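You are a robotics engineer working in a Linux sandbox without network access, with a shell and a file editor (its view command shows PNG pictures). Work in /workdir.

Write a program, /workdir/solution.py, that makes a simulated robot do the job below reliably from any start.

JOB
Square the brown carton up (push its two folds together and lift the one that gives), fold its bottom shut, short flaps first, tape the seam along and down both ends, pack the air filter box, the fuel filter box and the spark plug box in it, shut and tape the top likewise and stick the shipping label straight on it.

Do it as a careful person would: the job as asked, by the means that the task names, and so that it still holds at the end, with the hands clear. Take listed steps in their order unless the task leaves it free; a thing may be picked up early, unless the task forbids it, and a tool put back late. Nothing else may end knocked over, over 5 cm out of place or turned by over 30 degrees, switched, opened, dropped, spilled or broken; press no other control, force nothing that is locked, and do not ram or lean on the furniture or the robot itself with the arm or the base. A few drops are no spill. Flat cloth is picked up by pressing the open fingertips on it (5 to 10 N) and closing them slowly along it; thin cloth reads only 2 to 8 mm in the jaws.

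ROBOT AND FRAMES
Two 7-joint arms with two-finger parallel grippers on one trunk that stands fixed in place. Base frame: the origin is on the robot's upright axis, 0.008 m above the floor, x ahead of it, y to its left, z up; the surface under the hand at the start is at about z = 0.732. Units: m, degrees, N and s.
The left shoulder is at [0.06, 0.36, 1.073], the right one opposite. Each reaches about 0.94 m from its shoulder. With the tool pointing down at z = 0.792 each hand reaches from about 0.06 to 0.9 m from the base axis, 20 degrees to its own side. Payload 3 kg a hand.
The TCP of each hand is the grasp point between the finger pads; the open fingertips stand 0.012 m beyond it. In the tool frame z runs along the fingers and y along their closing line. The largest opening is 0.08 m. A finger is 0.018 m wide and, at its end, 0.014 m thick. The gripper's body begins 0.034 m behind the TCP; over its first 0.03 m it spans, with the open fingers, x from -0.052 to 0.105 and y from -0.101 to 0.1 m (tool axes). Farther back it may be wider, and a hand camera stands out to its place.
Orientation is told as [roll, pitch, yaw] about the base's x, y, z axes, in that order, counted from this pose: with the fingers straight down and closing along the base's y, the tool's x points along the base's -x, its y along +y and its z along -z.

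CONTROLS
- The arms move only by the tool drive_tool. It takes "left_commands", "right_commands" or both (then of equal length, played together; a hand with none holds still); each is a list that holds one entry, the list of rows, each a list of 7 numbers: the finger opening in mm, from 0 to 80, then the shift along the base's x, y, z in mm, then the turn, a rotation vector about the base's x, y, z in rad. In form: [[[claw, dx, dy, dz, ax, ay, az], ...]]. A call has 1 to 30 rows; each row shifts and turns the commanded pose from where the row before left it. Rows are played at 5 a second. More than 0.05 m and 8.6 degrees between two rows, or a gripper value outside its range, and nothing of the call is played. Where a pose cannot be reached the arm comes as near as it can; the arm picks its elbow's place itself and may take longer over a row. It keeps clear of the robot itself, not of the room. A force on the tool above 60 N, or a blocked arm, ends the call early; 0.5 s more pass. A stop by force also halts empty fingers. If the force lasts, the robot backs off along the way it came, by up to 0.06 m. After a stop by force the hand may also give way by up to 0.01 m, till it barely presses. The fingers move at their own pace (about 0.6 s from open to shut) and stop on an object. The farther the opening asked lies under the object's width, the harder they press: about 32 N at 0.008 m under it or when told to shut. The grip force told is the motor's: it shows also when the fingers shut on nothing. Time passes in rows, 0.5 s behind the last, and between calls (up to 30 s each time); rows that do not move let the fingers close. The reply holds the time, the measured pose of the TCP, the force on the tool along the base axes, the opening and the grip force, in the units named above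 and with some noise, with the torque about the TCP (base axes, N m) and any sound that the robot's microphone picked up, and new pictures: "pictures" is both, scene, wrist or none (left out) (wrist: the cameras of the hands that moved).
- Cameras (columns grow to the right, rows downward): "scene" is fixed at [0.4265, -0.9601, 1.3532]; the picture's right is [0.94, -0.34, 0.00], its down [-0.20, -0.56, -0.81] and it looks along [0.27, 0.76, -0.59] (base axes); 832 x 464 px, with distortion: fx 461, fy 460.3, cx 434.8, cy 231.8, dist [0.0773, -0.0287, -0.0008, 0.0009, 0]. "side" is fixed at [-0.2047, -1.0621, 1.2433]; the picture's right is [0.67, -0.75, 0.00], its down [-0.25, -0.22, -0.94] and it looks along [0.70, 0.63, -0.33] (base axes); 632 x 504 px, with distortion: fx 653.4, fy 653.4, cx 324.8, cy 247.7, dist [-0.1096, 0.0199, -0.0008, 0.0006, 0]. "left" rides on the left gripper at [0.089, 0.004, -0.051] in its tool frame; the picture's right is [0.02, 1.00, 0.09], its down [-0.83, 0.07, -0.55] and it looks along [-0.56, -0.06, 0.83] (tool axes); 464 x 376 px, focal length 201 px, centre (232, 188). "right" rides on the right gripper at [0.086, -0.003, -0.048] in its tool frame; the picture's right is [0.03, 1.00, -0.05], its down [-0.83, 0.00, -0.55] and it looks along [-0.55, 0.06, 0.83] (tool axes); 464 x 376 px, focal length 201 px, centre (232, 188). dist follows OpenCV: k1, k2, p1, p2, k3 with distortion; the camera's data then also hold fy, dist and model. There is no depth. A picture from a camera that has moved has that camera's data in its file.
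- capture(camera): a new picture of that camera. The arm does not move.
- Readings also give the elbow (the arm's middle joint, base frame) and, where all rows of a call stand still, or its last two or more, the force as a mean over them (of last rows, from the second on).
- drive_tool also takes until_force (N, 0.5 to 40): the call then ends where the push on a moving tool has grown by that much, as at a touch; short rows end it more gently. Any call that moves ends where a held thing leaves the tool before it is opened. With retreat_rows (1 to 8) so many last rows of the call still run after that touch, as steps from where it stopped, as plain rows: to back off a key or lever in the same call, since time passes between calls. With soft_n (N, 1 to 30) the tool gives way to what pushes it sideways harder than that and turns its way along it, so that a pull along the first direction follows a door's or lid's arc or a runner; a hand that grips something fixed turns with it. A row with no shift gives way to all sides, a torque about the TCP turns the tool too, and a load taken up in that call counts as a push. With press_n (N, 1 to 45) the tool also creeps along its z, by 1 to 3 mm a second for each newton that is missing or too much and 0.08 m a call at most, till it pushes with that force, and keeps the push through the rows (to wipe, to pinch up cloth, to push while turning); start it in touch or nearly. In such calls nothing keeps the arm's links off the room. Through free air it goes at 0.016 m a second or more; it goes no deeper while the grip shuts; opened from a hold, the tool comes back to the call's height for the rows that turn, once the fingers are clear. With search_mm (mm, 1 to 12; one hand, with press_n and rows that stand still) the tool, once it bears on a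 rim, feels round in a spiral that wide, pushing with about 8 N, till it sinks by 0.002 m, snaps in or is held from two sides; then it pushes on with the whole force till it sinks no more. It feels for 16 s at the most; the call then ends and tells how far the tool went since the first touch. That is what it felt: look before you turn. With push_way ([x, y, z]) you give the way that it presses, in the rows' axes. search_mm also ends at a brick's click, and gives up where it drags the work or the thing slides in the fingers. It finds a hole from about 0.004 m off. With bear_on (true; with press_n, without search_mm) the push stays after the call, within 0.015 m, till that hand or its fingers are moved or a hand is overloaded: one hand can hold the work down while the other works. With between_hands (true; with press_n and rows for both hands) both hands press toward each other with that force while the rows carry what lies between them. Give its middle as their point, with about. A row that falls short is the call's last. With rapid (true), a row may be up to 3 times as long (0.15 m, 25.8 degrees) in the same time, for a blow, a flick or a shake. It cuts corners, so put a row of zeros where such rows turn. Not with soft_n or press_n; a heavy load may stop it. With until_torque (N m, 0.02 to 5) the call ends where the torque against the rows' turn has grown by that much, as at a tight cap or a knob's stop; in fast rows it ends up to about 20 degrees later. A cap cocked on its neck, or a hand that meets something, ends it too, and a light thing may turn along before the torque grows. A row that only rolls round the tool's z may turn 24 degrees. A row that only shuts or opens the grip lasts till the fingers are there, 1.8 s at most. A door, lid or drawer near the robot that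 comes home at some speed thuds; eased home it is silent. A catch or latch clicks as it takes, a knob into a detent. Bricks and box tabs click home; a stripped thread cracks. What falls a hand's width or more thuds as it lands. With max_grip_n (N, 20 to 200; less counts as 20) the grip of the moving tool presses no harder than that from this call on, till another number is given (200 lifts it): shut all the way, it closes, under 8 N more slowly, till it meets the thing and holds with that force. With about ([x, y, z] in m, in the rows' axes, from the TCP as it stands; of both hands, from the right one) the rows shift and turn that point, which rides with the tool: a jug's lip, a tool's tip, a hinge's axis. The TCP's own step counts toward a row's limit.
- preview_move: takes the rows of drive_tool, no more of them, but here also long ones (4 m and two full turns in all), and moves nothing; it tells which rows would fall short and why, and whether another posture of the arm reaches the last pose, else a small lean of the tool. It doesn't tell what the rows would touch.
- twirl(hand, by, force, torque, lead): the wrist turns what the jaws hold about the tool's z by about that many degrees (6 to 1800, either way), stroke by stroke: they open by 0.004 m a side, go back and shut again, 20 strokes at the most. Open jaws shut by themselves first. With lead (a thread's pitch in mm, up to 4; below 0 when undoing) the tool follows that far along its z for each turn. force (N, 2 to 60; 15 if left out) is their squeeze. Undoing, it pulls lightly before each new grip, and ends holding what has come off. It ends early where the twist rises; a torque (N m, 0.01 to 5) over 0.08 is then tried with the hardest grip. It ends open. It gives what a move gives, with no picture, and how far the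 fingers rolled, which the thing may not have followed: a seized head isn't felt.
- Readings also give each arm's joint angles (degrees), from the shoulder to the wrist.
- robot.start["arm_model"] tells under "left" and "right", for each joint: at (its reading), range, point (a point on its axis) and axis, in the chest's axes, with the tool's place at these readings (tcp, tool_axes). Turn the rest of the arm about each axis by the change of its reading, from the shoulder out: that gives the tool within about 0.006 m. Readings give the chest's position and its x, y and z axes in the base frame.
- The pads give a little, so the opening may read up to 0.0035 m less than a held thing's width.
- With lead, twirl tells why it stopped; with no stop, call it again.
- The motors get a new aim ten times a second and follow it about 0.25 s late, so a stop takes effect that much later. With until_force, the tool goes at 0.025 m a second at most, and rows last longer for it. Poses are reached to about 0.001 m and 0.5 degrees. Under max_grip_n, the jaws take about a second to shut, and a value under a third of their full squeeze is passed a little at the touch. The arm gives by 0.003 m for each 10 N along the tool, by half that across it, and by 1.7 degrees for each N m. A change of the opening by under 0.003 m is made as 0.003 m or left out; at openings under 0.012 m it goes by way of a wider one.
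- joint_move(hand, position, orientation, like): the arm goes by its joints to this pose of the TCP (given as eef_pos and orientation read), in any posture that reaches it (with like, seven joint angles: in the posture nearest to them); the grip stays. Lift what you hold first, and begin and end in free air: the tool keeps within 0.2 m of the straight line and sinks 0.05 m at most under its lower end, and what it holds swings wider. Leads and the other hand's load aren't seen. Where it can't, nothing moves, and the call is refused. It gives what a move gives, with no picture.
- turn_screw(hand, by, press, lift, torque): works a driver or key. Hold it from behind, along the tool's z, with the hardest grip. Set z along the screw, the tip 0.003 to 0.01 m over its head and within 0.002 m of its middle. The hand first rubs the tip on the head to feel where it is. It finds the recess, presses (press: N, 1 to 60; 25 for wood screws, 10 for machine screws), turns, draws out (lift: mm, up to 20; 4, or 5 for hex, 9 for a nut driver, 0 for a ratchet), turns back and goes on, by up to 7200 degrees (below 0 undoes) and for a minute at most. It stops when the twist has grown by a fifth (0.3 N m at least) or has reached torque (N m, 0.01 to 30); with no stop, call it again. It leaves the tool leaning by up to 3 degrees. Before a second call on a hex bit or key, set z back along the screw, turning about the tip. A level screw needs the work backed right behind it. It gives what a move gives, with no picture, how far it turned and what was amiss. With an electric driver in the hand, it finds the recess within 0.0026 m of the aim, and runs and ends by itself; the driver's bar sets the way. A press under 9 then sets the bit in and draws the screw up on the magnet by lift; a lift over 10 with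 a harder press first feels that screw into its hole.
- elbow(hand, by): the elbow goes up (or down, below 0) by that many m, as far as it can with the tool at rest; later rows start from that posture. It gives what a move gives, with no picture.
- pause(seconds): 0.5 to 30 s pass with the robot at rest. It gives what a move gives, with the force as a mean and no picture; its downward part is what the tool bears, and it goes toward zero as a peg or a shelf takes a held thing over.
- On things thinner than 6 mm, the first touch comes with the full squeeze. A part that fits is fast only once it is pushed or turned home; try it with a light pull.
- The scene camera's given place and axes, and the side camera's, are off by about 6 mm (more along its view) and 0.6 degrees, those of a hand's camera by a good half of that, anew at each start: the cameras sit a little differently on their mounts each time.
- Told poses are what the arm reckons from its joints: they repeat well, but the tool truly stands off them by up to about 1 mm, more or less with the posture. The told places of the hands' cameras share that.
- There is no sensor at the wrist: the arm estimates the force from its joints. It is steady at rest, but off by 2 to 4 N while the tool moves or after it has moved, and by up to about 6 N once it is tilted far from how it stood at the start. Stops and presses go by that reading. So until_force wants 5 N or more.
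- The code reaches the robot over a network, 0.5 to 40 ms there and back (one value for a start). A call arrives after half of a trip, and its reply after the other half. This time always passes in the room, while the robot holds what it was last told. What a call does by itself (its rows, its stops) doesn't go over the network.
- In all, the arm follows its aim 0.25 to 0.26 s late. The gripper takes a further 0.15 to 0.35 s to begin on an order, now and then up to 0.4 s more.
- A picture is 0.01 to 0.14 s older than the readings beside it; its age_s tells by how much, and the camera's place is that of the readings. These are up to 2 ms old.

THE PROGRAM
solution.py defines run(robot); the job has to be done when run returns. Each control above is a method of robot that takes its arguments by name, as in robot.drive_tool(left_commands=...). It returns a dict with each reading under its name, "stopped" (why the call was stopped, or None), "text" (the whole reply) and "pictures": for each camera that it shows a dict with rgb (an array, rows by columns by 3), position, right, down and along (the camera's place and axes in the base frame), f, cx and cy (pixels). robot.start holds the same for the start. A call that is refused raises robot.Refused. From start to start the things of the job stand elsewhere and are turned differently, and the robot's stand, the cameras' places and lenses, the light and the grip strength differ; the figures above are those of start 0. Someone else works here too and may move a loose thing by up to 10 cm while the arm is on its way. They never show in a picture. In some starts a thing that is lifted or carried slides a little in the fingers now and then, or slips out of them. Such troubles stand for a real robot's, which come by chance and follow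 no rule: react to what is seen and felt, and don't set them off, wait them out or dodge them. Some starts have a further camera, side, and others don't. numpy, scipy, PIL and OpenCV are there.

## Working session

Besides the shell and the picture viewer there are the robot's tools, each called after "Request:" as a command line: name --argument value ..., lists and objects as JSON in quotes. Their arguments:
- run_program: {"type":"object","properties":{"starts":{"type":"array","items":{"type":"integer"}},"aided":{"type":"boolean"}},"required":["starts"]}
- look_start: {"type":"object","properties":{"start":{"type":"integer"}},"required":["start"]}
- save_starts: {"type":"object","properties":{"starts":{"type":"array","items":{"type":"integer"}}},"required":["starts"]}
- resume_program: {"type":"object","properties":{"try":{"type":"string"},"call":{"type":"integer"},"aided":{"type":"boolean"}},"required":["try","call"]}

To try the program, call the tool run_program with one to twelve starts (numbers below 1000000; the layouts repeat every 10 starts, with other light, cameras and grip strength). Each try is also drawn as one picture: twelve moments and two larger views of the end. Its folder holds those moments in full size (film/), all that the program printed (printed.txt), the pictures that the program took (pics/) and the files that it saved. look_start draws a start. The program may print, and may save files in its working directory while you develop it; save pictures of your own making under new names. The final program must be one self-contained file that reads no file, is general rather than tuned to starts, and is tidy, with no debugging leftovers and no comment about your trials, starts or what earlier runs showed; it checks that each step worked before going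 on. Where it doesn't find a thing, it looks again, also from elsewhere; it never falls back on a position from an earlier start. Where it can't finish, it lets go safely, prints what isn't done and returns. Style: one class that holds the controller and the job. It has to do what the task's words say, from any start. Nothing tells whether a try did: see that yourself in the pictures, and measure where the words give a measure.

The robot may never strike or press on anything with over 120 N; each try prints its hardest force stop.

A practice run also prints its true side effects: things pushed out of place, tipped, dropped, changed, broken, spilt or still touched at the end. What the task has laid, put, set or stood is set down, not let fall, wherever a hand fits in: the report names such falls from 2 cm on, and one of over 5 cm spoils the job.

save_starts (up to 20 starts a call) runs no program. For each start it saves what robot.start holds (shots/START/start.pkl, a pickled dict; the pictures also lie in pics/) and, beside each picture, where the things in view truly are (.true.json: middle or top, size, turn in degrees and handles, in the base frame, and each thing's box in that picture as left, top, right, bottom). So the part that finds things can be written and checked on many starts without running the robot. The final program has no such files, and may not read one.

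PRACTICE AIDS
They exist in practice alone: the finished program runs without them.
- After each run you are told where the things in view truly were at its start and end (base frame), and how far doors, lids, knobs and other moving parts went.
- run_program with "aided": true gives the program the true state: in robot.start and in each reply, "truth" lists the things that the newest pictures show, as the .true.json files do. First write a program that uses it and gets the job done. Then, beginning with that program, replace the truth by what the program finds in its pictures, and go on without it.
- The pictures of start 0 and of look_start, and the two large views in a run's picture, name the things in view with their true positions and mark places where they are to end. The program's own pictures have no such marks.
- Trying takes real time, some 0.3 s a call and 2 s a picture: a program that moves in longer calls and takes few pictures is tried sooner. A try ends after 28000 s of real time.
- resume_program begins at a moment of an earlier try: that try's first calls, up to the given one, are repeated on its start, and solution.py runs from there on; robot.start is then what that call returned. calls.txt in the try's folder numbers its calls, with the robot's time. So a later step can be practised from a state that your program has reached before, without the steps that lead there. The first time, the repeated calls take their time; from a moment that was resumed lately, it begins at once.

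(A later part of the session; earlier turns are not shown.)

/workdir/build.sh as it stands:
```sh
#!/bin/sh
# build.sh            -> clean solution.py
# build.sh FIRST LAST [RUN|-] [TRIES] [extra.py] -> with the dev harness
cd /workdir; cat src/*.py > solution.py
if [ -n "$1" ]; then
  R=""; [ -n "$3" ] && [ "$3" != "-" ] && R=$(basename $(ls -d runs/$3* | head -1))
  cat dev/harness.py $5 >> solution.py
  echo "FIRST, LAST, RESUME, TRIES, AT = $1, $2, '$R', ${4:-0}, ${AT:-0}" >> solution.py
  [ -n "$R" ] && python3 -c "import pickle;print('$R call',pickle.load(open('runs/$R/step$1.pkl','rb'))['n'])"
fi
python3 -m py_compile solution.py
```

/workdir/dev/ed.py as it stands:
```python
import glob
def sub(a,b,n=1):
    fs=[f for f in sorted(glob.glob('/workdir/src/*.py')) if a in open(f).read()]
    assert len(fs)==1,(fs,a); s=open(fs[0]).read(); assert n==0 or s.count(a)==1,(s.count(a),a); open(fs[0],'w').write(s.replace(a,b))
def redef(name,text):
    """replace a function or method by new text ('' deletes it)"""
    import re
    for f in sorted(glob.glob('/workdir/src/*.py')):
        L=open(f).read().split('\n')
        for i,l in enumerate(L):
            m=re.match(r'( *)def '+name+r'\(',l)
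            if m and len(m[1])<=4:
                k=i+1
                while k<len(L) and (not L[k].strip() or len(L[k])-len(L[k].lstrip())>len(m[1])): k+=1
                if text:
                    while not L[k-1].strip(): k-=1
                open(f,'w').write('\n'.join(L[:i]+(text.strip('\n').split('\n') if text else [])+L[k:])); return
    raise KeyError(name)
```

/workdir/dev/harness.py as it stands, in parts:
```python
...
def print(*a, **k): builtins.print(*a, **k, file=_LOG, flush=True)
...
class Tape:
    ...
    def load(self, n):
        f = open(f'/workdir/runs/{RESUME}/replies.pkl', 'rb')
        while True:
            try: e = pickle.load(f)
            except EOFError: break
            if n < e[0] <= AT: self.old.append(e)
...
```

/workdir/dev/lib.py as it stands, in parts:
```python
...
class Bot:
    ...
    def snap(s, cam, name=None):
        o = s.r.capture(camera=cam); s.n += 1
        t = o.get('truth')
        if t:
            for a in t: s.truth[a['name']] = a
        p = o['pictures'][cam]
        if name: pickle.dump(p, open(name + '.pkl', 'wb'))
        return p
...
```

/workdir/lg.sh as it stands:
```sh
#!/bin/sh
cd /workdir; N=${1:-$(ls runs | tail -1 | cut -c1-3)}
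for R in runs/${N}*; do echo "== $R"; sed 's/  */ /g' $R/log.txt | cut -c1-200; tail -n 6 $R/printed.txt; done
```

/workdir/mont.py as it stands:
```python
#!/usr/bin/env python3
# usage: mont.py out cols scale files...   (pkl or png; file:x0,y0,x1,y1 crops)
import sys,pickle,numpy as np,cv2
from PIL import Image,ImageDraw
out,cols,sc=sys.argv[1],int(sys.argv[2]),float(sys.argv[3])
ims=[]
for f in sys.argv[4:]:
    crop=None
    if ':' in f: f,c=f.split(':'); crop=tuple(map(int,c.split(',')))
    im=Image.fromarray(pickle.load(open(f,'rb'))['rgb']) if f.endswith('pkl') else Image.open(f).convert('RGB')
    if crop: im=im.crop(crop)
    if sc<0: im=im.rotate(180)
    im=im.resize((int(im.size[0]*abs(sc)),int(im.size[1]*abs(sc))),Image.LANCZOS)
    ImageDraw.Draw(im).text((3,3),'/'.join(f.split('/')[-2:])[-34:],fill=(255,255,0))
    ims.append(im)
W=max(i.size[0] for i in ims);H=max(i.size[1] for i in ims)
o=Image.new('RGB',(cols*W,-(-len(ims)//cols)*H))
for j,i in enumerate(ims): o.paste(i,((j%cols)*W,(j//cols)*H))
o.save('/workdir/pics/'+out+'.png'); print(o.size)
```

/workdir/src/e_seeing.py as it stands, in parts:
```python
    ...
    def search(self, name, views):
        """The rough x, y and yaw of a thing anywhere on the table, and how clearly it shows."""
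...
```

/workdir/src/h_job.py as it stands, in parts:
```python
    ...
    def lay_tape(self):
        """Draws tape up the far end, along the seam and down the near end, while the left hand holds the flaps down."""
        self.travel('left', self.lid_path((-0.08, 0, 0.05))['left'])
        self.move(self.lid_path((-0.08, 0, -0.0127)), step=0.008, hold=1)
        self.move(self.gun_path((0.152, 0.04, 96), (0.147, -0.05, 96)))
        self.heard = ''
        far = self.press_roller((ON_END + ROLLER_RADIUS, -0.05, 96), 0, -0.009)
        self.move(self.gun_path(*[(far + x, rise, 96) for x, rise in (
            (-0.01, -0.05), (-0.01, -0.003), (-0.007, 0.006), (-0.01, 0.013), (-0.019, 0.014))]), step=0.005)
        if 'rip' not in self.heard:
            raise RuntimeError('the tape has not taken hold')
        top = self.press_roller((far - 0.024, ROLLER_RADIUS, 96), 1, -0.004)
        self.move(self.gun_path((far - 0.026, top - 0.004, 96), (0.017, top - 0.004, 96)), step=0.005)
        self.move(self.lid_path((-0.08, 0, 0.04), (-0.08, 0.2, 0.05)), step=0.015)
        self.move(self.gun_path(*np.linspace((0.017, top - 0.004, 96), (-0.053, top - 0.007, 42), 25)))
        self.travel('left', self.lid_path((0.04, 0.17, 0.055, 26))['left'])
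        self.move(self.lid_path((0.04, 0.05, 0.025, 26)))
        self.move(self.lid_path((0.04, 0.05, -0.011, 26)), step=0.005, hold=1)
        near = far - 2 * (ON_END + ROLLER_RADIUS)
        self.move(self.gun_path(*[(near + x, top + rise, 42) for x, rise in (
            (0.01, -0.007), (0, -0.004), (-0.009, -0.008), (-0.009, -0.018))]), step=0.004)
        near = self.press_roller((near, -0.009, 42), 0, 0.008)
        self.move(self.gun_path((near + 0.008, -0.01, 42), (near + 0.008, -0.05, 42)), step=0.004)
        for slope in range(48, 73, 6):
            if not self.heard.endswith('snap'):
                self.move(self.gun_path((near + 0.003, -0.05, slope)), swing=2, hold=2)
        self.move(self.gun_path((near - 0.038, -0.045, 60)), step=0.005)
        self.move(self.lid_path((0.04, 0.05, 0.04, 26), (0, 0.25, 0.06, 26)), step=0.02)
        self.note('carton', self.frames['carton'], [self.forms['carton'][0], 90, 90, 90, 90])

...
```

```bash
cd /workdir && ./lg.sh
```

```text
== runs/063_start16
STEP 17 taping the top (call 421, t 943, cpu 0)
 [427] gun v[425, 427] [0.91] [ 0.671 -0.677 22.533] [] true at [ 0.2 -0.5 28.6] yaw 0.5
 [429] gun v[429] [0.88] [ 0.671 -0.677 23.226] [] true at [ 0.1 -0.3 28.6] yaw -0.2
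 [433] roller [ 355.7 -412.6 -51.3] psi 0 F[ 0. -1. -5.] T[-0.1 0.2 -0. ] g22.0 L[ 1. 1. -1.]
 [435] roller [151.7 -1.3 75.2] psi 96 F[ 1. 2. -4.] T[-0.2 0. 0.2] g22.0 L[ 0. -0. -0.]
 [439] carton v[437, 439] [0.85] [ 0.643 -0.135 -12.738] [91.5 54.9 90.8 54.8 90. ] true th 88.3 at [ 0.3 0.3 51.6] yaw 0.0 tilt 0.0 flaps [53, 89, 53, 94]
 [441] grip v[441] [0.91, 0.91, 0.91] [-0.3 0. 0.3] 0.3
 [443] roller [149.9 -0.8 75.2] psi 96 F[ 1. 1. -4.] T[-0.1 0. 0.4] g22.0 L[2. 0. 1.]
 [444] roller [149.4 -0.8 75.7] psi 96 F[ 1. 1. -4.] T[-0.1 0. 0.4] g22.0 L[-3. 2. 24.]
 [445] roller [148. -1.7 -49.2] psi 96 F[-0. 2. -4.] T[-0.2 0.1 0.3] g22.0 L[-2. 2. 24.]
 [446] roller [126. -2. -49.9] psi 94 F[ 7. 3. -5.] T[ 0.2 -1. 0.5] g22.0 L[-3. 2. 25.]
 [447] roller [107.1 -1.4 14.1] psi 96 F[ 2. 2. -4.] T[0.1 0. 0.6] g22.0 L[-2. 2. 24.]
 [448] roller [101.2 -1.3 11.3] psi 96 F[3. 2. 2.] T[-0. 0.2 0.7] g22.0 L[-2. 1. 24.]
 [449] roller [14.7 -1. 11.3] psi 96 F[4. 3. 6.] T[-0.2 0.4 0.4] g22.0 L[-1. 1. 22.]
 [450] roller [14.5 -1.2 11.4] psi 97 F[2. 2. 7.] T[-0.3 0.6 0.4] g22.0 L[ 3. 1. -0.]
 [451] roller [-47. -1.1 11.1] psi 40 F[2. 2. 5.] T[-0. -1.1 0.5] g21.8 L[ 2. 2. -1.]
 [453] roller [-47.4 -1.2 11.1] psi 40 F[1. 1. 5.] T[-0.1 -1.1 0.4] g21.8 L[2. 2. 1.]
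 [454] roller [-47.6 -1.1 11. ] psi 40 F[2. 1. 4.] T[-0. -1. 0.4] g21.8 L[-4. 4. 18.]
 [455] roller [-136. -0.3 -6.8] psi 42 F[ 1. 3. -2.] T[-0.4 0.3 0.6] g22.0 L[-4. 4. 18.]
 [456] roller [-124.1 0.2 -13. ] psi 43 F[-5. 2. -4.] T[-0.2 1.2 0.3] g22.0 L[ 1. 3. 16.]
 [457] roller [-123.5 0.2 -53.6] psi 43 F[-3. 1. -4.] T[-0.3 1. 0.5] g22.0 L[ 2. 3. 16.]
 [458] drive_tool F16 ['heard: snap, rip, snap']
 [458] roller [-123.6 0.1 -50.5] psi 48 F[-1. 3. -5.] T[-0. 0.5 0.2] g22.0 L[ 2. 3. 15.]
 [459] roller [-162.7 0.6 -44.4] psi 60 F[ 1. 1. -6.] T[-0. 0.3 0.3] g22.0 L[ 1. 3. 16.]
 [460] roller [-163.4 -0. -45.5] psi 60 F[ 1. 1. -5.] T[-0. 0.3 0.3] g22.0 L[1. 1. 1.]
 [461] roller [-163.6 0.8 62. ] psi 60 F[ 1. 1. -5.] T[-0.1 0.3 0.5] g22.0 L[3. 1. 0.]
 [462] roller [ 351.5 -368.8 48.8] psi -5 F[ 0. 1. -4.] T[-0.5 0.3 0. ] g22.0 L[ 3. 1. -0.]
 [463] roller [ 356.4 -414.6 15.3] psi -0 F[-1. 0. -4.] T[-0.4 0.2 -0.1] g22.0 L[3. 0. 0.]
 [464] roller [ 355.7 -414.6 -44. ] psi -0 F[ 0. -1. -4.] T[-0.3 0.2 0.1] g22.0 L[2. 2. 0.]
 [465] roller [ 356.8 -414.4 -74.4] psi -0 F[ 0. 0. -2.] T[-0.2 0.1 0.1] g22.0 L[2. 2. 0.]
 [466] roller [ 355.9 -414.1 -76.8] psi 0 F[-0. -1. 0.] T[ 0.2 -0.2 0.1] g60.0 L[2. 2. 0.]
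 [468] gun v[468] [0.92] [ 0.67 -0.676 22.438] [] true at [-0.7 -0.8 28.6] yaw -0.4
 [472] carton v[470, 472] [0.81] [ 0.643 -0.135 -12.891] [91.3 92.6 90. 92.3 90. ] true th 88.3 at [ 0.7 0.2 51.6] yaw 0.4 tilt 0.0 flaps [90, 91, 90, 94]
STEP 18 peeling the label off (call 472, t 1049, cpu 2)
 [475] feeder v[475] [1.0] [ 0.857 0.215 -22.644] [] true at [-0.5 -0.3 74.5] yaw 0.6
 [478] feeder v[478] [1.0] [ 0.857 0.214 -22.396] [] true at [-0.1 1.4 74.5] yaw 0.4
STEP 19 sticking it on (call 482, t 1076, cpu 2)
 [487] carton v[487] [0.92] [ 0.644 -0.134 -12.64 ] [ 91.8 87.1 90. 101.8 90. ] true th 88.3 at [ 0.4 -0.8 51.6] yaw 0.2 tilt 0.0 flaps [90, 91, 90, 94]
STEP 20 pressing it down (call 496, t 1116, cpu 2)
 [511] carton v[511] [0.92] [ 0.644 -0.134 -12.73 ] [ 91.9 91.4 90. 101.5 90. ] true th 88.3 at [ 0.7 -0.6 51.6] yaw 0.2 tilt 0.0 flaps [90, 91, 90, 94]
 [511] label v[511] [0.95] [ 0.648 -0.107 -13.08 ] [] true at [-0.5 -0.9 -0.9] yaw 0.1
STEP 21 putting the tape gun back (call 511, t 1153, cpu 2)
 [517] gun v[515, 517] [0.93] [ 0.669 -0.676 21.7 ] [] true at [ 0.1 -1.2 28.6] yaw 0.3
END (call 519, t 1174, cpu 2)
```

```bash
cd /workdir && R=runs/063_start16; python3 mont.py o 3 1 $R/v470.pkl $R/v472.pkl $R/v511.pkl
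```

```text
(1392, 376)
```

View /workdir/pics/o.png

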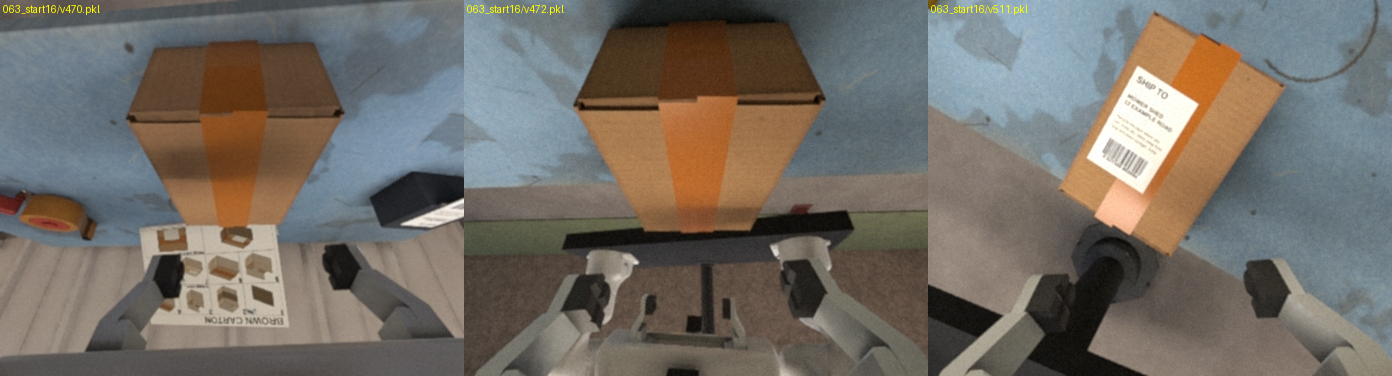

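```bash
cd /workdir && cat > /tmp/e.py <<'EOF'
exec(open('/workdir/dev/ed.py').read())
sub("(near + 0.003, -0.05, slope)","(near, -0.05, slope)")
s=open('/workdir/src/h_job.py').read().replace(", 42)",", 40)"); open('/workdir/src/h_job.py','w').write(s)
s=open('/workdir/src/c_vision.py').read().replace(", 42)",", 40)"); open('/workdir/src/c_vision.py','w').write(s)
EOF
python3 /tmp/e.py; cat > sm.sh <<'EOF'
#!/bin/sh
# short summary of runs: troubles only
cd /workdir; N=${1:-$(ls runs | tail -1 | cut -c1-3)}
for R in runs/${N}*; do echo "== $R $(tail -n 2 $R/printed.txt | cut -c1-200)"; awk '/^STEP/{s=$2; next} /^  \[[0-9]+\] / && !/NOT FOUND/ {next} /heard: snap.\]/{next} /joint_move was refused/{next} {gsub(/  +/," "); gsub(/out of reach, approached as far as the arm can/,"OOR"); print s":"substr($0,1,170)}' $R/log.txt | head -${2:-14}; done
EOF
chmod +x sm.sh; ./build.sh 0 22 - 2
```

```text
(no output)
```

Request:
run_program --starts '[20,21,23,25]' --aided true

```text
start 20: the program ran to its end; ended at 357 s after 207 calls; force stops 0; side effects: fuel filter box broken; picture: runs/064_start20/film.png
truly, at the start (base frame, m): brown carton middle [0.66, -0.335, 0.734], turned -97.0 degrees; air filter box middle [0.63, -0.12, 0.751], turned -107.0 degrees; brown carton inside top [0.615, -0.33, 0.81], turned -97.0 degrees; fuel filter box middle [0.738, -0.162, 0.751], turned 170.0 degrees; spark plug box middle [0.693, 0.0, 0.745], turned 77.0 degrees; shipping label middle [0.796, -0.023, 0.807], turned -119.0 degrees; brown carton back bottom flap middle [0.553, -0.473, 0.743], turned to 0.0 degrees (shut 90.0, open 0.0); brown carton right bottom flap middle [0.552, -0.508, 0.736], turned to -0.0 degrees (shut 90.0, open 0.0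); brown carton front bottom flap middle [0.571, -0.324, 0.734], turned to 0.0 degrees (shut 90.0, open 0.0); brown carton back wall middle [0.641, -0.484, 0.743], turned to 178.0 degrees (shut 90.0, open 0.0); brown carton left bottom flap middle [0.58, -0.29, 0.74], turned to 0.0 degrees (shut 90.0, open 0.0); brown carton right wall middle [0.636, -0.519, 0.736], turned to 2.0 degrees (shut 90.0, open 0.0); label feeder middle [0.819, -0.035, 0.769], turned -119.0 degrees; brown carton left wall middle [0.664, -0.301, 0.74], turned to 2.0 degrees (shut 90.0, open 0.0); brown carton back top flap middle [0.729, -0.495, 0.743], turned to 0.0 degrees (shut 90.0, open 0.0); brown carton right top flap middle [0.72, -0.53, 0.736], turned to -0.0 degrees (shut 90.0, open 0.0)
truly, at the end (base frame, m): air filter box middle [0.786, 0.142, 0.745], turned -109.0 degrees; brown carton inside top [0.615, -0.33, 0.81], turned -97.0 degrees; fuel filter box middle [0.679, 0.143, 0.75], turned 171.0 degrees; spark plug box middle [0.693, 0.0, 0.745], turned 77.0 degrees; shipping label middle [0.796, -0.023, 0.807], turned -119.0 degrees; label feeder middle [0.819, -0.035, 0.769], turned -119.0 degrees; brown carton left bottom flap middle [0.58, -0.29, 0.74], turned to 0.0 degrees (shut 90.0, open 0.0); brown carton left wall middle [0.664, -0.301, 0.74], turned to 2.0 degrees (shut 90.0, open 0.0); brown carton left top flap middle [0.748, -0.311, 0.74], turned to 0.0 degrees (shut 90.0, open 0.0); brown carton front bottom flap middle [0.571, -0.324, 0.734], turned to 0.0 degrees (shut 90.0, open 0.0); brown carton front top flap middle [0.748, -0.347, 0.734], turned to 0.0 degrees (shut 90.0, open 0.0); brown carton back bottom flap middle [0.553, -0.473, 0.743], turned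 to 0.0 degrees (shut 90.0, open 0.0); brown carton right bottom flap middle [0.552, -0.508, 0.736], turned to -0.0 degrees (shut 90.0, open 0.0)
truly, parts that move: brown carton back bottom flap turns from 90 (shut) to 0 (open) degrees: 0 at the start, 0 to 0 on the way, 0 at the end; brown carton right bottom flap turns from 90 (shut) to 0 (open) degrees: -0 at the start, -0 to -0 on the way, -0 at the end; brown carton front bottom flap turns from 90 (shut) to 0 (open) degrees: 0 at the start, 0 to 0 on the way, 0 at the end; brown carton back wall turns from 90 (shut) to 0 (open) degrees: 178 at the start, 178 to 178 on the way, 178 at the end; brown carton left bottom flap turns from 90 (shut) to 0 (open) degrees: 0 at the start, 0 to 0 on the way, 0 at the end; brown carton right wall turns from 90 (shut) to 0 (open) degrees: 2 at the start, 2 to 2 on the way, 2 at the end; brown carton left wall turns from 90 (shut) to 0 (open) degrees: 2 at the start, 2 to 2 on the way, 2 at the end; brown carton back top flap turns from 90 (shut) to 0 (open) degrees: 0 at the start, 0 to 0 on the way, 0 at the end

start 21: the program ran to its end; ended at 477 s after 178 calls; force stops 0; side effects: none; picture: runs/064_start21/film.png
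truly, at the start (base frame, m): brown carton middle [0.755, -0.373, 0.745], turned -107.0 degrees; air filter box middle [0.618, -0.2, 0.762], turned 130.0 degrees; brown carton inside top [0.712, -0.359, 0.822], turned -107.0 degrees; fuel filter box middle [0.798, -0.079, 0.762], turned -23.0 degrees; spark plug box middle [0.736, -0.163, 0.757], turned -96.0 degrees; shipping label middle [0.918, -0.122, 0.819], turned -97.0 degrees; brown carton back bottom flap middle [0.626, -0.489, 0.754], turned to 0.0 degrees (shut 90.0, open 0.0); brown carton right bottom flap middle [0.619, -0.524, 0.748], turned to -0.0 degrees (shut 90.0, open 0.0); brown carton back wall middle [0.71, -0.516, 0.754], turned to 178.0 degrees (shut 90.0, open 0.0); brown carton right wall middle [0.7, -0.55, 0.748], turned to 2.0 degrees (shut 90.0, open 0.0); brown carton front bottom flap middle [0.67, -0.346, 0.745], turned to 0.0 degrees (shut 90.0, open 0.0); brown carton left bottom flap middle [0.684, -0.314, 0.752], turned to 0.0 degrees (shut 90.0, open 0.0); red tape gun middle [0.675, -0.723, 0.773], turned 14.0 degrees; brown carton left wall middle [0.766, -0.339, 0.752], turned to 2.0 degrees (shut 90.0, open 0.0); brown carton back top flap middle [0.795, -0.542, 0.754], turned to 0.0 degrees (shut 90.0, open 0.0); brown carton front top flap middle [0.84, -0.399, 0.745], turned to 0.0 degrees (shut 90.0, open 0.0)
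truly, at the end (base frame, m): brown carton middle [0.654, -0.263, 0.87], turned -11.0 degrees; air filter box middle [0.538, -0.669, 0.762], turned 130.0 degrees; brown carton inside top [0.669, -0.188, 0.915], turned -11.0 degrees; fuel filter box middle [0.853, 0.072, 0.762], turned -23.0 degrees; spark plug box middle [0.728, 0.119, 0.757], turned -157.0 degrees; shipping label middle [0.918, -0.122, 0.819], turned -97.0 degrees; brown carton left bottom flap middle [0.598, -0.175, 0.916], turned to 91.1 degrees (shut 90.0, open 0.0); brown carton left wall middle [0.561, -0.167, 0.87], turned to 88.4 degrees (shut 90.0, open 0.0); brown carton back bottom flap middle [0.693, -0.084, 0.945], turned to -50.7 degrees (shut 90.0, open 0.0); brown carton front bottom flap middle [0.648, -0.293, 0.944], turned to -52.2 degrees (shut 90.0, open 0.0); brown carton right bottom flap middle [0.743, -0.202, 0.913], turned to 95.3 degrees (shut 90.0, open 0.0); brown carton back wall middle [0.687, -0.113, 0.87], turned to 91.6 degrees (shut 90.0, open 0.0); brown carton right wall middle [0.78, -0.21, 0.87], turned to 88.4 degrees (shut 90.0, open 0.0); brown carton left top flap middle [0.561, -0.167, 0.785], turned to -0.0 degrees (shut 90.0, open 0.0); brown carton back top flap middle [0.687, -0.114, 0.781], turned to 0.7 degrees (shut 90.0, open 0.0); brown carton front top flap middle [0.654, -0.263, 0.781], turned to 0.1 degrees (shut 90.0, open 0.0)
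truly, parts that move: brown carton back bottom flap turns from 90 (shut) to 0 (open) degrees: 0 at the start, -86.3 to 0.1 on the way, -50.7 at the end; brown carton right bottom flap turns from 90 (shut) to 0 (open) degrees: -0 at the start, -0 to 156.5 on the way, 95.3 at the end; brown carton back wall turns from 90 (shut) to 0 (open) degrees: 178 at the start, 45 to 178 on the way, 91.6 at the end; brown carton right wall turns from 90 (shut) to 0 (open) degrees: 2 at the start, 2 to 135 on the way, 88.4 at the end; brown carton front bottom flap turns from 90 (shut) to 0 (open) degrees: 0 at the start, -88.7 to 0.1 on the way, -52.2 at the end; brown carton left bottom flap turns from 90 (shut) to 0 (open) degrees: 0 at the start, 0 to 149.9 on the way, 91.1 at the end; brown carton left wall turns from 90 (shut) to 0 (open) degrees: 2 at the start, 2 to 135 on the way, 88.4 at the end; brown carton back top flap turns from 90 (shut) to 0 (open) degrees: 0 at the start, 0 to 1 on the way, 0.7 at the end

start 23: the program ran to its end; ended at 1204 s after 502 calls; force stops 0; side effects: none; picture: runs/064_start23/film.png
truly, at the start (base frame, m): brown carton middle [0.74, 0.001, 0.749], turned -104.0 degrees; air filter box middle [0.659, 0.205, 0.767], turned -112.0 degrees; brown carton inside top [0.696, 0.012, 0.825], turned -104.0 degrees; fuel filter box middle [0.793, 0.19, 0.767], turned 109.0 degrees; spark plug box middle [0.747, 0.299, 0.761], turned 175.0 degrees; shipping label middle [0.91, 0.198, 0.822], turned -93.0 degrees; brown carton back bottom flap middle [0.618, -0.124, 0.758], turned to 0.0 degrees (shut 90.0, open 0.0); brown carton right bottom flap middle [0.613, -0.159, 0.751], turned to -0.0 degrees (shut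 90.0, open 0.0); brown carton front bottom flap middle [0.653, 0.022, 0.749], turned to 0.0 degrees (shut 90.0, open 0.0); brown carton back wall middle [0.704, -0.145, 0.758], turned to 178.0 degrees (shut 90.0, open 0.0); brown carton left bottom flap middle [0.665, 0.055, 0.755], turned to 0.0 degrees (shut 90.0, open 0.0); brown carton right wall middle [0.696, -0.179, 0.751], turned to 2.0 degrees (shut 90.0, open 0.0); brown carton left wall middle [0.748, 0.035, 0.755], turned to 2.0 degrees (shut 90.0, open 0.0); brown carton back top flap middle [0.79, -0.166, 0.758], turned to 0.0 degrees (shut 90.0, open 0.0); brown carton right top flap middle [0.778, -0.199, 0.751], turned to -0.0 degrees (shut 90.0, open 0.0); brown carton front top flap middle [0.826, -0.02, 0.749], turned to 0.0 degrees (shut 90.0, open 0.0)
truly, at the end (base frame, m): brown carton middle [0.661, -0.183, 0.799], turned 164.0 degrees; air filter box middle [0.682, -0.109, 0.771], turned 74.0 degrees; brown carton inside top [0.683, -0.11, 0.755], turned 164.0 degrees; fuel filter box middle [0.682, -0.109, 0.811], turned -106.0 degrees; spark plug box middle [0.632, -0.094, 0.768], turned -107.0 degrees; shipping label middle [0.686, -0.081, 0.852], turned -106.0 degrees; brown carton front top flap middle [0.672, -0.147, 0.85], turned to 90.3 degrees (shut 90.0, open 0.0); brown carton right top flap middle [0.609, -0.087, 0.843], turned to 94.1 degrees (shut 90.0, open 0.0); brown carton right wall middle [0.572, -0.078, 0.799], turned to 87.5 degrees (shut 90.0, open 0.0)
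truly, parts that move: brown carton back bottom flap turns from 90 (shut) to 0 (open) degrees: 0 at the start, -86.6 to 90.3 on the way, 90 at the end; brown carton right bottom flap turns from 90 (shut) to 0 (open) degrees: -0 at the start, -0 to 147.8 on the way, 89.7 at the end; brown carton front bottom flap turns from 90 (shut) to 0 (open) degrees: 0 at the start, -87.9 to 90.4 on the way, 90 at the end; brown carton back wall turns from 90 (shut) to 0 (open) degrees: 178 at the start, 45 to 178 on the way, 92.5 at the end; brown carton left bottom flap turns from 90 (shut) to 0 (open) degrees: 0 at the start, 0 to 153 on the way, 90.1 at the end; brown carton right wall turns from 90 (shut) to 0 (open) degrees: 2 at the start, 2 to 135 on the way, 87.5 at the end; brown carton left wall turns from 90 (shut) to 0 (open) degrees: 2 at the start, 2 to 135 on the way, 87.5 at the end; brown carton back top flap turns from 90 (shut) to 0 (open) degrees: 0 at the start, -86.1 to 90.4 on the way, 90.4 at the end

start 25: the program ran to its end; ended at 1347 s after 564 calls; force stops 0; side effects: none; picture: runs/064_start25/film.png
truly, at the start (base frame, m): brown carton middle [0.7, -0.161, 0.742], turned -59.0 degrees; air filter box middle [0.595, 0.088, 0.761], turned 113.0 degrees; brown carton inside top [0.662, -0.184, 0.818], turned -59.0 degrees; fuel filter box middle [0.834, 0.032, 0.761], turned 166.0 degrees; spark plug box middle [0.685, 0.201, 0.755], turned -113.0 degrees; shipping label middle [0.905, 0.224, 0.815], turned -95.0 degrees; brown carton front bottom flap middle [0.624, -0.207, 0.742], turned to 0.0 degrees (shut 90.0, open 0.0); brown carton left bottom flap middle [0.609, -0.174, 0.748], turned to 0.0 degrees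 (shut 90.0, open 0.0); brown carton back bottom flap middle [0.701, -0.335, 0.751], turned to 0.0 degrees (shut 90.0, open 0.0); brown carton right bottom flap middle [0.723, -0.363, 0.744], turned to -0.0 degrees (shut 90.0, open 0.0); brown carton left wall middle [0.682, -0.131, 0.748], turned to 2.0 degrees (shut 90.0, open 0.0); brown carton back wall middle [0.777, -0.289, 0.751], turned to 178.0 degrees (shut 90.0, open 0.0); brown carton right wall middle [0.796, -0.319, 0.744], turned to 2.0 degrees (shut 90.0, open 0.0); brown carton left top flap middle [0.755, -0.087, 0.748], turned to 0.0 degrees (shut 90.0, open 0.0); brown carton front top flap middle [0.776, -0.115, 0.742], turned to 0.0 degrees (shut 90.0, open 0.0); brown carton back top flap middle [0.853, -0.243, 0.751], turned to 0.0 degrees (shut 90.0, open 0.0)
truly, at the end (base frame, m): brown carton middle [0.661, -0.082, 0.792], turned 160.0 degrees; air filter box middle [0.686, -0.009, 0.765], turned -109.0 degrees; brown carton inside top [0.687, -0.01, 0.748], turned 160.0 degrees; fuel filter box middle [0.686, -0.009, 0.807], turned 70.0 degrees; spark plug box middle [0.643, 0.006, 0.762], turned -109.0 degrees; shipping label middle [0.689, 0.018, 0.845], turned -110.0 degrees
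truly, parts that move: brown carton front bottom flap turns from 90 (shut) to 0 (open) degrees: 0 at the start, -88.2 to 90.4 on the way, 90 at the end; brown carton left bottom flap turns from 90 (shut) to 0 (open) degrees: 0 at the start, 0 to 154.4 on the way, 90.9 at the end; brown carton back bottom flap turns from 90 (shut) to 0 (open) degrees: 0 at the start, -89.6 to 90.3 on the way, 90 at the end; brown carton right bottom flap turns from 90 (shut) to 0 (open) degrees: -0 at the start, -0 to 148.3 on the way, 89.7 at the end; brown carton left wall turns from 90 (shut) to 0 (open) degrees: 2 at the start, 2 to 135 on the way, 87.5 at the end; brown carton back wall turns from 90 (shut) to 0 (open) degrees: 178 at the start, 45 to 178 on the way, 92.5 at the end; brown carton right wall turns from 90 (shut) to 0 (open) degrees: 2 at the start, 2 to 135 on the way, 87.5 at the end; brown carton left top flap turns from 90 (shut) to 0 (open) degrees: 0 at the start, -1.5 to 146.8 on the way, 90.9 at the end
```

```bash
cd /workdir && ./sm.sh
```

```text
== runs/064_start20 
0: [8] fuel f v[2, 4, 6, 8] [0.49, 0.0] NOT FOUND
1:park: the fingers missed the air filter box
1: [52] air fi v[52] [0.34, 0.24, 0.56, 0.06] NOT FOUND
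1: [56] air fi v[54, 56] [0.55, 0.38, 0.75, 0.0] NOT FOUND
1:park: the fingers missed the air filter box
1: [77] air fi v[75, 77] [0.6, 0.7, 0.8, 0.0] NOT FOUND
1:park: the fingers missed the air filter box
1: [98] air fi v[96, 98] [0.58, 0.69, 0.69, 0.0] NOT FOUND
1:park: the fingers missed the air filter box
1:make_room: the fingers missed the air filter box
1: [127] drive_tool F6 ['heard: crack']
1: [135] fuel f v[135] [0.5, 0.5, 0.31] NOT FOUND
1:park: the fingers met something over the spark plug box
1:park: the fingers met something over the spark plug box
== runs/064_start21 
5: [124] drive_tool F3 ['left hand OOR: row 6 (row 6: joint 7 at its end (1 is at the shoulder); short by 0.018 m and 1.0 degrees)']
5:stand_on_flaps: the left hand fell short of its aim
5: [125] drive_tool F3 ['left hand OOR: row 3 (row 3: joint 7 at its end (1 is at the shoulder); short by 0.012 m and 1.0 degrees)']
7: [164] drive_tool F2 ['left hand OOR: row 15 (row 15: the arm would meet the other arm; short by 0.008 m and 1.0 degrees)']
7:fold_short_flaps: the left hand fell short of its aim
7: [165] drive_tool F2 ['left hand OOR: row 1 (row 1: the arm would meet the other arm; short by 0.013 m and 0.0 degrees)']
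7: [176] drive_tool F2 ['left hand OOR: row 15 (row 15: the arm would meet the other arm; short by 0.005 m and 0.0 degrees)']
7:fold_short_flaps: the left hand fell short of its aim
7: [177] drive_tool F3 ['left hand OOR: row 1 (row 1: the arm would meet the other arm; short by 0.015 m and 0.0 degrees)']
7:RuntimeError: the left hand fell short of its aim
== runs/064_start23 
5: [137] drive_tool F3 ['right hand OOR: row 5 (row 5: joint 7 at its end (1 is at the shoulder); short by 0.026 m and 0.0 degrees)']
5:stand_on_flaps: the right hand fell short of its aim
5: [139] drive_tool F3 ['right hand OOR: row 1 (row 1: joint 7 at its end (1 is at the shoulder); short by 0.009 m and 0.0 degrees)']
9: [215] drive_tool F23 ['right hand OOR: row 3 (row 3: the arm is stretched; short by 0.004 m and 3.0 degrees)']
9:tape_seam: the right hand fell short of its aim
17: [429] drive_tool F20 ['heard: snap, rip, rip']
21:END (call 500, t 1204, cpu 25)
== runs/064_start25 
13:pack: the air filter box met something on its way in
17: [481] drive_tool F24 ['heard: snap, rip, snap, rip, rip']
21:END (call 563, t 1347, cpu 38)
```

```bash
cd /workdir && sed 's/  */ /g' runs/064_start20/log.txt | cut -c1-170 | head -52
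```

```text
STEP 0 finding the things (call 0, t 0, cpu 0)
 [8] carton v[2, 4, 6, 8] [0.7] [ 0.659 -0.335 -96.493] [-1.7] true th 2.0 at [ 0.3 0.9 -5.2] yaw -0.8
 [8] gun v[2, 4, 6, 8] [0.88, 0.12] [ 0.705 -0.919 57.046] [] true at [-1.2 -4.4 21. ] yaw 1.0
 [8] feeder v[2, 4, 6, 8] [0.62] [ 0.791 -0.019 -29.128] [] true at [ 6.4 -1.2 67. ] yaw 0.1
 [8] board v[2, 4, 6, 8] [0.68] [ 0.845 -0.433 -1.481] [] true at [ 96.2 2.6 124.9] yaw 0.5
 [8] spark v[2, 4, 6, 8] [0.54, 0.29] [ 0.689 0.004 -103.273] [0.95] true at [3.1 4.8 5. ] yaw 0.3 scale 0.929 tilt 0
 [8] air fi v[2, 4, 6, 8] [0.67, 0.32, 0.33] [ 0.625 -0.115 -107.821] [0.92] true at [ 3.5 6.5 11. ] yaw 0.8 scale 0.936 tilt 0
 [8] fuel f v[2, 4, 6, 8] [0.49, 0.0] NOT FOUND
 [16] fuel f v[10, 12, 14, 16] [0.57, 0.0] [ 0.737 -0.167 171.952] [0.92] true at [-0.1 -4.9 11. ] yaw -2.0 scale 0.929 tilt 0
 [21] carton v[2, 4, 6, 8] [0.77, 0.77] [ 0.66 -0.337 -97.041] [1.4] true th 2.0 at [-1.4 -0.7 1.9] yaw -0.2
 [21] gun v[2, 4, 6, 8] [0.94] [ 0.707 -0.921 57.331] [] true at [ 0.2 -1.6 28.1] yaw 0.7
 [21] feeder v[2, 4, 6, 8] [0.63, 0.62] [ 0.793 -0.02 -29.224] [] true at [ 4.2 -1.6 74.1] yaw 0.2
 [21] board v[2, 4, 6, 8] [0.8, 0.8] [ 0.847 -0.432 -1.41 ] [] 
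 [21] spark v[2, 4, 6, 8] [0.66, 0.6, 0.48] [ 0.687 -0.002 -103.796] [0.95] true at [-3. 5. 12.] yaw 0.8 scale 0.929 tilt 0
 [21] air fi v[2, 4, 6, 8] [0.71, 0.7, 0.39, 0.43] [ 0.623 -0.117 -107.359] [0.93] true at [ 1. 7.2 18.1] yaw 0.4 scale 0.936 tilt 0
 [21] fuel f v[2, 4, 6, 8] [0.72, 0.72, 0.0] [ 0.739 -0.166 169.25 ] [0.91] true at [ 2. -4. 18.1] yaw 0.8 scale 0.929 tilt 0
STEP 1 making room (call 21, t 40, cpu 14)
 [26] air fi v[24, 26] [0.88] [ 0.631 -0.124 -109.652] [0.91] true at [-3.1 -2.1 18.1] yaw 2.7 scale 0.936 tilt 0
 [28] air fi v[28] [1.0] [ 0.636 -0.116 -107.88 ] [0.94] true at [ 6. -4.4 18.1] yaw 0.9 scale 0.936 tilt 0
park: the fingers missed the air filter box
 [39] air fi v[37, 39] [0.69, 0.66, 0.85, 0.0] [ 0.632 -0.124 -108.834] [0.88] true at [-2.7 0.4 18.1] yaw 0.8 scale 0.936 tilt 0
 [41] air fi v[41] [0.53, 0.87, 0.69, 0.48] [ 0.631 -0.122 -108.005] [0.94] true at [-0.3 2. 18.1] yaw 0.0 scale 0.936 tilt 0
 [52] air fi v[52] [0.34, 0.24, 0.56, 0.06] NOT FOUND
 [56] air fi v[54, 56] [0.55, 0.38, 0.75, 0.0] NOT FOUND
 [64] air fi v[58, 60, 62, 64] [0.51, 0.5, 0.53, 0.29] [ 0.783 0.144 -102.751] [0.87] true at [ 1.3 3.4 12. ] yaw -6.2 scale 0.936 tilt 90
 [66] air fi v[66] [0.8, 0.89, 0.8, 0.44] [ 0.785 0.15 -109.065] [0.83] true at [ 6.7 3.6 12. ] yaw 0.1 scale 0.936 tilt 90
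park: the fingers missed the air filter box
 [77] air fi v[75, 77] [0.6, 0.7, 0.8, 0.0] NOT FOUND
 [85] air fi v[79, 81, 83, 85] [0.51, 0.51, 0.59, 0.49] [ 0.783 0.145 -102.271] [0.84] true at [ 1.7 3.8 12. ] yaw -6.7 scale 0.936 tilt 90
 [87] air fi v[87] [0.8, 0.89, 0.8, 0.44] [ 0.785 0.149 -109.097] [0.83] true at [ 6.5 3.3 12. ] yaw 0.1 scale 0.936 tilt 90
park: the fingers missed the air filter box
 [98] air fi v[96, 98] [0.58, 0.69, 0.69, 0.0] NOT FOUND
 [106] air fi v[100, 102, 104, 106] [0.6, 0.53, 0.56, 0.45] [ 0.783 0.144 -102.438] [0.84] true at [ 0.8 3.6 12. ] yaw -6.6 scale 0.936 tilt 90
 [108] air fi v[108] [0.8, 0.89, 0.8, 0.48] [ 0.785 0.15 -109.074] [0.83] true at [ 6.9 3.5 12. ] yaw 0.1 scale 0.936 tilt 90
park: the fingers missed the air filter box
make_room: the fingers missed the air filter box
 [121] fuel f v[119, 121] [0.76, 0.76, 0.5] [ 0.737 -0.163 170.763] [0.91] true at [-1.1 -1.5 18.1] yaw -0.8 scale 0.929 tilt 0
 [124] fuel f v[124] [0.74, 0.0, 0.0] [ 0.741 -0.163 169.162] [0.9] true at [ 3.3 -0.5 18.1] yaw 0.8 scale 0.929 tilt 0
 [127] drive_tool F6 ['heard: crack']
 [135] fuel f v[135] [0.5, 0.5, 0.31] NOT FOUND
 [140] fuel f v[138, 140] [0.51, 0.55, 0.0] [ 0.676 0.141 173.938] [0.83] true at [-2.6 -2.7 17.1] yaw -2.9 scale 0.929 tilt 4
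 [146] gun v[144, 146] [0.67, 0.66, 0.32] [ 0.706 -0.922 57.278] [] true at [ 0.7 -1.6 28.1] yaw 0.7
 [148] gun v[148] [0.72, 0.7, 0.25] [ 0.707 -0.922 57.705] [] true at [ 0.7 -0.5 28.1] yaw 0.3
 [158] gun v[158] [0.78, 0.78, 0.25] [ 0.662 -0.866 57.131] [] true at [ 5.4 -1.4 28.1] yaw 0.9
 [162] spark v[160, 162] [0.93] [ 0.694 -0.005 -106.505] [0.91] true at [-4.1 -2.8 12. ] yaw 3.5 scale 0.929 tilt 0
 [165] spark v[165] [0.97] [ 0.688 -0.003 -103.535] [0.93] true at [-4.6 4.5 12. ] yaw 0.5 scale 0.929 tilt 0
park: the fingers met something over the spark plug box
 [174] spark v[172, 174] [0.89] [ 0.694 -0.004 -107.188] [0.9] true at [-3.6 -2.2 12. ] yaw 4.2 scale 0.929 tilt 0
 [177] spark v[177] [0.87] [ 0.687 -0.003 -103.605] [0.93] true at [-4.6 4.7 12. ] yaw 0.6 scale 0.929 tilt 0
park: the fingers met something over the spark plug box
 [186] spark v[184, 186] [0.86] [ 0.695 -0.004 -106.776] [0.9] true at [-3.5 -2.7 12. ] yaw 3.8 scale 0.929 tilt 0
 [189] spark v[189] [0.9] [ 0.688 -0.003 -103.588] [0.93] true at [-4.7 4.4 12. ] yaw 0.6 scale 0.929 tilt 0
```

```bash
cd /workdir && cat > rp.py <<'EOF'
#!/usr/bin/env python3
# rp.py RUN a b : replies of calls a..b
import sys,glob,pickle,numpy as np
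np.set_printoptions(precision=3,suppress=True,linewidth=200)
f=open(glob.glob(f'/workdir/runs/{sys.argv[1]}*')[0]+'/replies.pkl','rb'); a,b=map(int,sys.argv[2:4]); last={}
while True:
    try: n,c,r=pickle.load(f)
    except EOFError: break
    if isinstance(r,str) or 'left_eef_pos' not in r: continue
    if a<=n<=b and c!='capture':
        print(n,c[:5],*[f"{h[0].upper()}{np.array(r[h+'_eef_pos'])}{np.round(r[h+'_orientation']).astype(int)} F{np.round(r[h+'_ft_force']).astype(int)} g{r[h+'_finger_gap']*1000:.1f}/{r[h+'_grasp_force']:.0f}"+(f" q{np.round(r[h+'_joint angles']).astype(int)}" if len(sys.argv)>4 else '') for h in('left','right') if n==a or np.abs(np.r_[r[h+'_eef_pos'],r[h+'_finger_gap']]-np.r_[last[h+'_eef_pos'],last[h+'_finger_gap']]).max()>0.0008],(r['stopped'] or '')[:50],*[l for l in r['text'].splitlines() if 'heard' in l])
    last=r
EOF
chmod +x rp.py; ./rp.py 064_start20 27 51 | sed 's/  */ /g'; ./rp.py 064_start20 123 134| sed 's/  */ /g'; R=runs/064_start20; python3 mont.py o 3 1 $R/v28.pkl $R/v41.pkl $R/v52.pkl $R/v66.pkl $R/v124.pkl $R/v135.pkl
```

```text
27 joint L[ 0.625 -0.139 0.856][ 0 27 70] F[1 1 1] g79.9/0 R[ 0.56 -0.247 0.991][ 2 -22 58] F[-1 1 0] g79.9/0 
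29 drive L[ 0.631 -0.131 0.796][ 0 27 72] F[0 1 0] g73.8/0 
30 drive L[ 0.631 -0.131 0.766][ 0 27 72] F[-1 2 2] g73.8/0 
31 drive L[ 0.631 -0.131 0.767][ 0 27 72] F[2 1 1] g41.1/16 
32 drive L[ 0.631 -0.131 0.766][ 0 27 72] F[0 1 1] g61.5/0 
33 drive L[ 0.636 -0.113 0.822][ 0 27 72] F[1 1 0] g61.5/0 
34 drive R[ 0.553 -0.262 1.048][ 2 -22 58] F[0 2 2] g79.9/0 
35 joint L[0.565 0.012 0.996][ 8 -25 -64] F[ 0 2 -1] g61.5/0 
36 drive L[0.565 0.012 0.996][ 8 -25 -64] F[ 0 2 -1] g79.6/0 
38 joint R[ 0.572 -0.247 0.991][ 2 -22 59] F[-1 0 2] g79.9/0 
40 joint L[ 0.632 -0.124 0.868][ 0 0 -109] F[0 2 1] g79.6/0 
42 drive L[ 0.63 -0.121 0.811][ 0 0 -108] F[0 0 1] g59.5/0 
43 drive L[ 0.631 -0.122 0.781][ 0 0 -108] F[0 2 1] g59.5/0 
44 drive L[ 0.631 -0.122 0.78 ][ 0 0 -108] F[0 2 1] g34.3/15 
45 drive L[ 0.63 -0.121 0.805][ 0 0 -108] F[0 2 0] g29.6/17 
46 drive L[ 0.63 -0.121 0.891][ 0 0 -108] F[ 0 2 -1] g26.5/17 
47 drive L[0.78 0.144 0.893][ 44 0 -109] F[0 3 0] g23.8/19 
48 drive L[0.78 0.143 0.81 ][ 44 0 -109] F[0 3 1] g23.8/18 
49 drive L[0.78 0.143 0.779][ 44 0 -109] F[1 4 1] g23.8/18 
50 drive L[0.78 0.144 0.779][ 44 0 -109] F[1 4 1] g79.9/0 
51 drive L[0.763 0.149 0.87 ][ 44 0 -109] F[ 0 3 -1] g79.9/0 
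123 joint L[0.45 0.42 1.04][0 0 0] F[0 1 0] g79.9/0 R[ 0.753 -0.166 0.855][-17 26 163] F[-2 -1 1] g79.9/0 
125 drive R[ 0.757 -0.166 0.795][-17 26 162] F[-2 0 3] g64.9/0 
126 drive R[ 0.757 -0.166 0.765][-17 26 162] F[ 1 -1 4] g64.9/0 
127 drive R[ 0.758 -0.167 0.767][-16 26 162] F[ 1 -1 6] g30.9/14 heard: crack
128 drive R[ 0.758 -0.166 0.79 ][-17 26 162] F[-1 0 1] g24.8/16 
129 drive R[ 0.757 -0.166 0.892][-16 26 162] F[-1 1 2] g21.8/19 
130 drive R[0.7 0.142 0.852][ 0 27 171] F[-1 1 2] g19.0/17 
131 drive R[0.701 0.142 0.795][ 0 27 171] F[-2 -2 2] g19.0/18 
132 drive R[0.7 0.141 0.764][ 0 27 171] F[-1 0 1] g19.0/17 
133 drive R[0.7 0.141 0.764][ 0 27 171] F[-1 -1 2] g64.6/0 
134 drive R[0.689 0.143 0.855][ 0 27 171] F[0 1 2] g79.6/0 
(1392, 752)
```

View /workdir/pics/o.png

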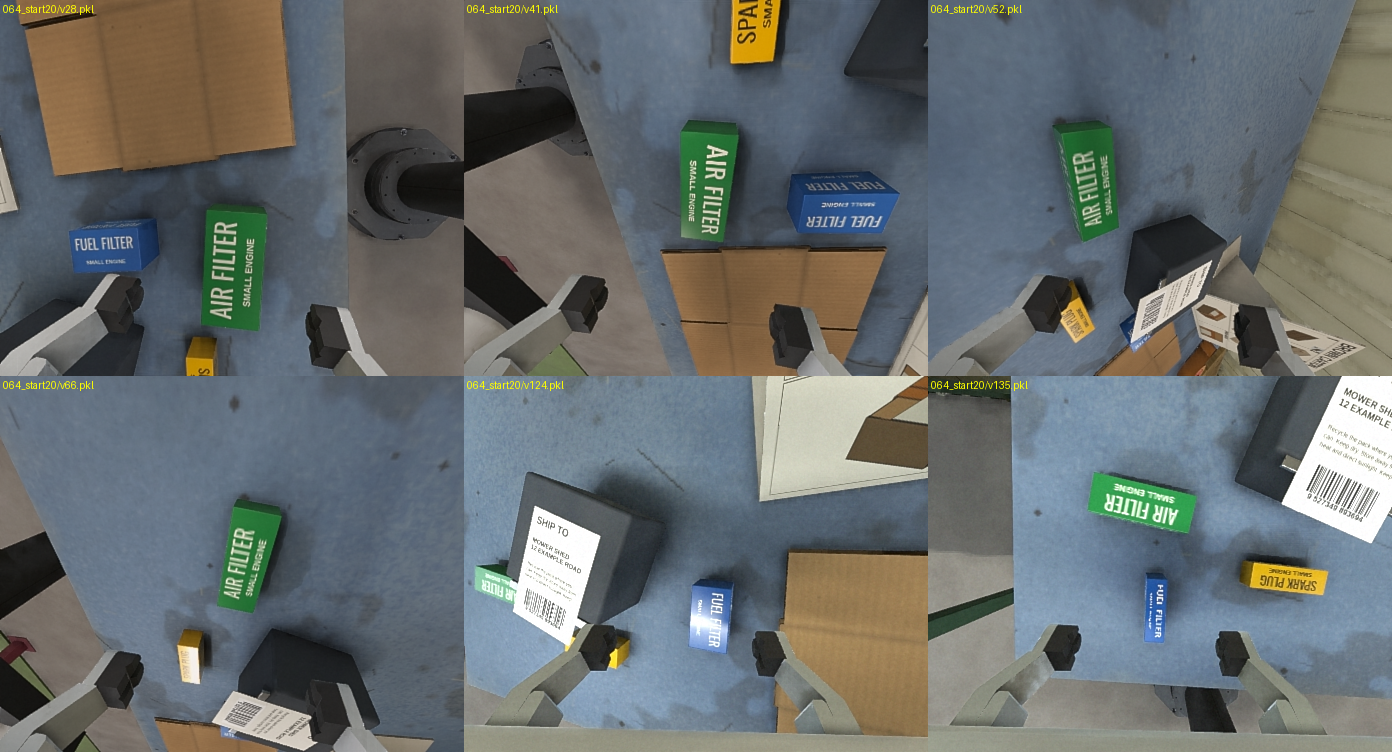

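```bash
cd /workdir && cat > gp.py <<'EOF'
#!/usr/bin/env python3
import sys,glob,pickle,re
for d in sorted(glob.glob(f'/workdir/runs/{sys.argv[1]}*')):
    L=open(d+'/log.txt').read(); print(d[-11:],{k:round(float(m[1])*w,1) for k,w in (('spark',28),('air fi',55),('fuel f',42)) for m in [re.search(k+r'.*scale ([\d.]+)',L)] if m})
    f=open(d+'/replies.pkl','rb'); S={'left':[],'right':[]}
    while True:
        try: n,c,r=pickle.load(f)
        except EOFError: break
        if isinstance(r,str) or 'left_eef_pos' not in r: continue
        for h in S:
            g,F=r[h+'_finger_gap']*1000,r[h+'_grasp_force']
            if F>1.5 and g>10: S[h].append((n,g,F))
            elif S[h]:
                s=S[h]; S[h]=[]
                if max(x[2] for x in s)<27: print('  ',s[0][0],h[0],*[f'{g:.1f}/{F:.0f}' for _,g,F in s[:2]+s[2:][-1:]],end=';')
    print()
EOF
chmod +x gp.py; ./gp.py 064; python3 - <<'EOF'
import pickle
f=open('/workdir/runs/064_start20/replies.pkl','rb')
while True:
    try: n,c,r=pickle.load(f)
    except EOFError: break
    if n in (28,135) and not isinstance(r,str): print([t for t in r['truth'] if 'filter' in t['name']])
EOF
```

```text
064_start20 {'spark': 26.0, 'air fi': 51.5, 'fuel f': 39.0}
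   31 l 41.1/16;   44 l 34.3/15 29.6/17 23.8/18;   127 r 30.9/14 24.8/16 19.0/17;
064_start21 {'spark': 26.0, 'air fi': 51.0, 'fuel f': 39.0}
   23 l 38.6/16 38.6/16 38.6/17;   39 r 25.7/16 25.7/16 25.7/16;   57 r 50.3/17 50.3/16 50.3/17;
064_start23 {'spark': 28.3, 'air fi': 55.5, 'fuel f': 42.6}
   23 l 28.2/19 28.2/18 28.2/18;   38 l 55.0/17 55.0/18 55.0/18;   55 l 46.2/19 46.2/18 46.2/18;   187 l 79.9/2 79.9/2;   298 l 59.2/2;   297 r 60.3/2 60.5/3;   326 l 28.2/19 28.2/19 28.2/19;   347 l 55.0/18 55.0/18 55.0/19;   369 l 42.0/19 42.0/19 42.0/19;
064_start25 {'spark': 29.7, 'air fi': 58.5, 'fuel f': 44.4}
   24 l 57.3/18 57.3/18 57.3/19;   41 l 44.1/18 44.1/18 43.7/18;   60 l 29.3/19 29.3/19 29.3/19;   245 r 80.0/2;   246 l 80.0/2;   326 l 60.5/3;   325 r 60.8/3 60.5/2;   354 l 29.3/19 29.3/19 29.3/19;   375 l 57.3/18 57.3/18 57.3/20;   400 l 57.3/18 57.3/20 57.3/19;   419 l 43.7/19 43.7/19 43.7/19;
[{'name': 'air filter box', 'centre': [0.63, -0.12, 0.751], 'size': [0.103, 0.051, 0.037], 'yaw': -107.0, 'tilt': 0, 'foot_top_z': [0.732, 0.769]}, {'name': 'fuel filter box', 'centre': [0.738, -0.162, 0.751], 'size': [0.065, 0.039, 0.037], 'yaw': 170.0, 'tilt': 0, 'foot_top_z': [0.732, 0.769]}]
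[{'name': 'air filter box', 'centre': [0.786, 0.142, 0.745], 'size': [0.103, 0.051, 0.037], 'yaw': -109.0, 'tilt': 90, 'foot_top_z': [0.719, 0.771]}, {'name': 'fuel filter box', 'centre': [0.679, 0.143, 0.75], 'size': [0.065, 0.039, 0.037], 'yaw': 171.0, 'tilt': 4, 'foot_top_z': [0.73, 0.77]}]
```

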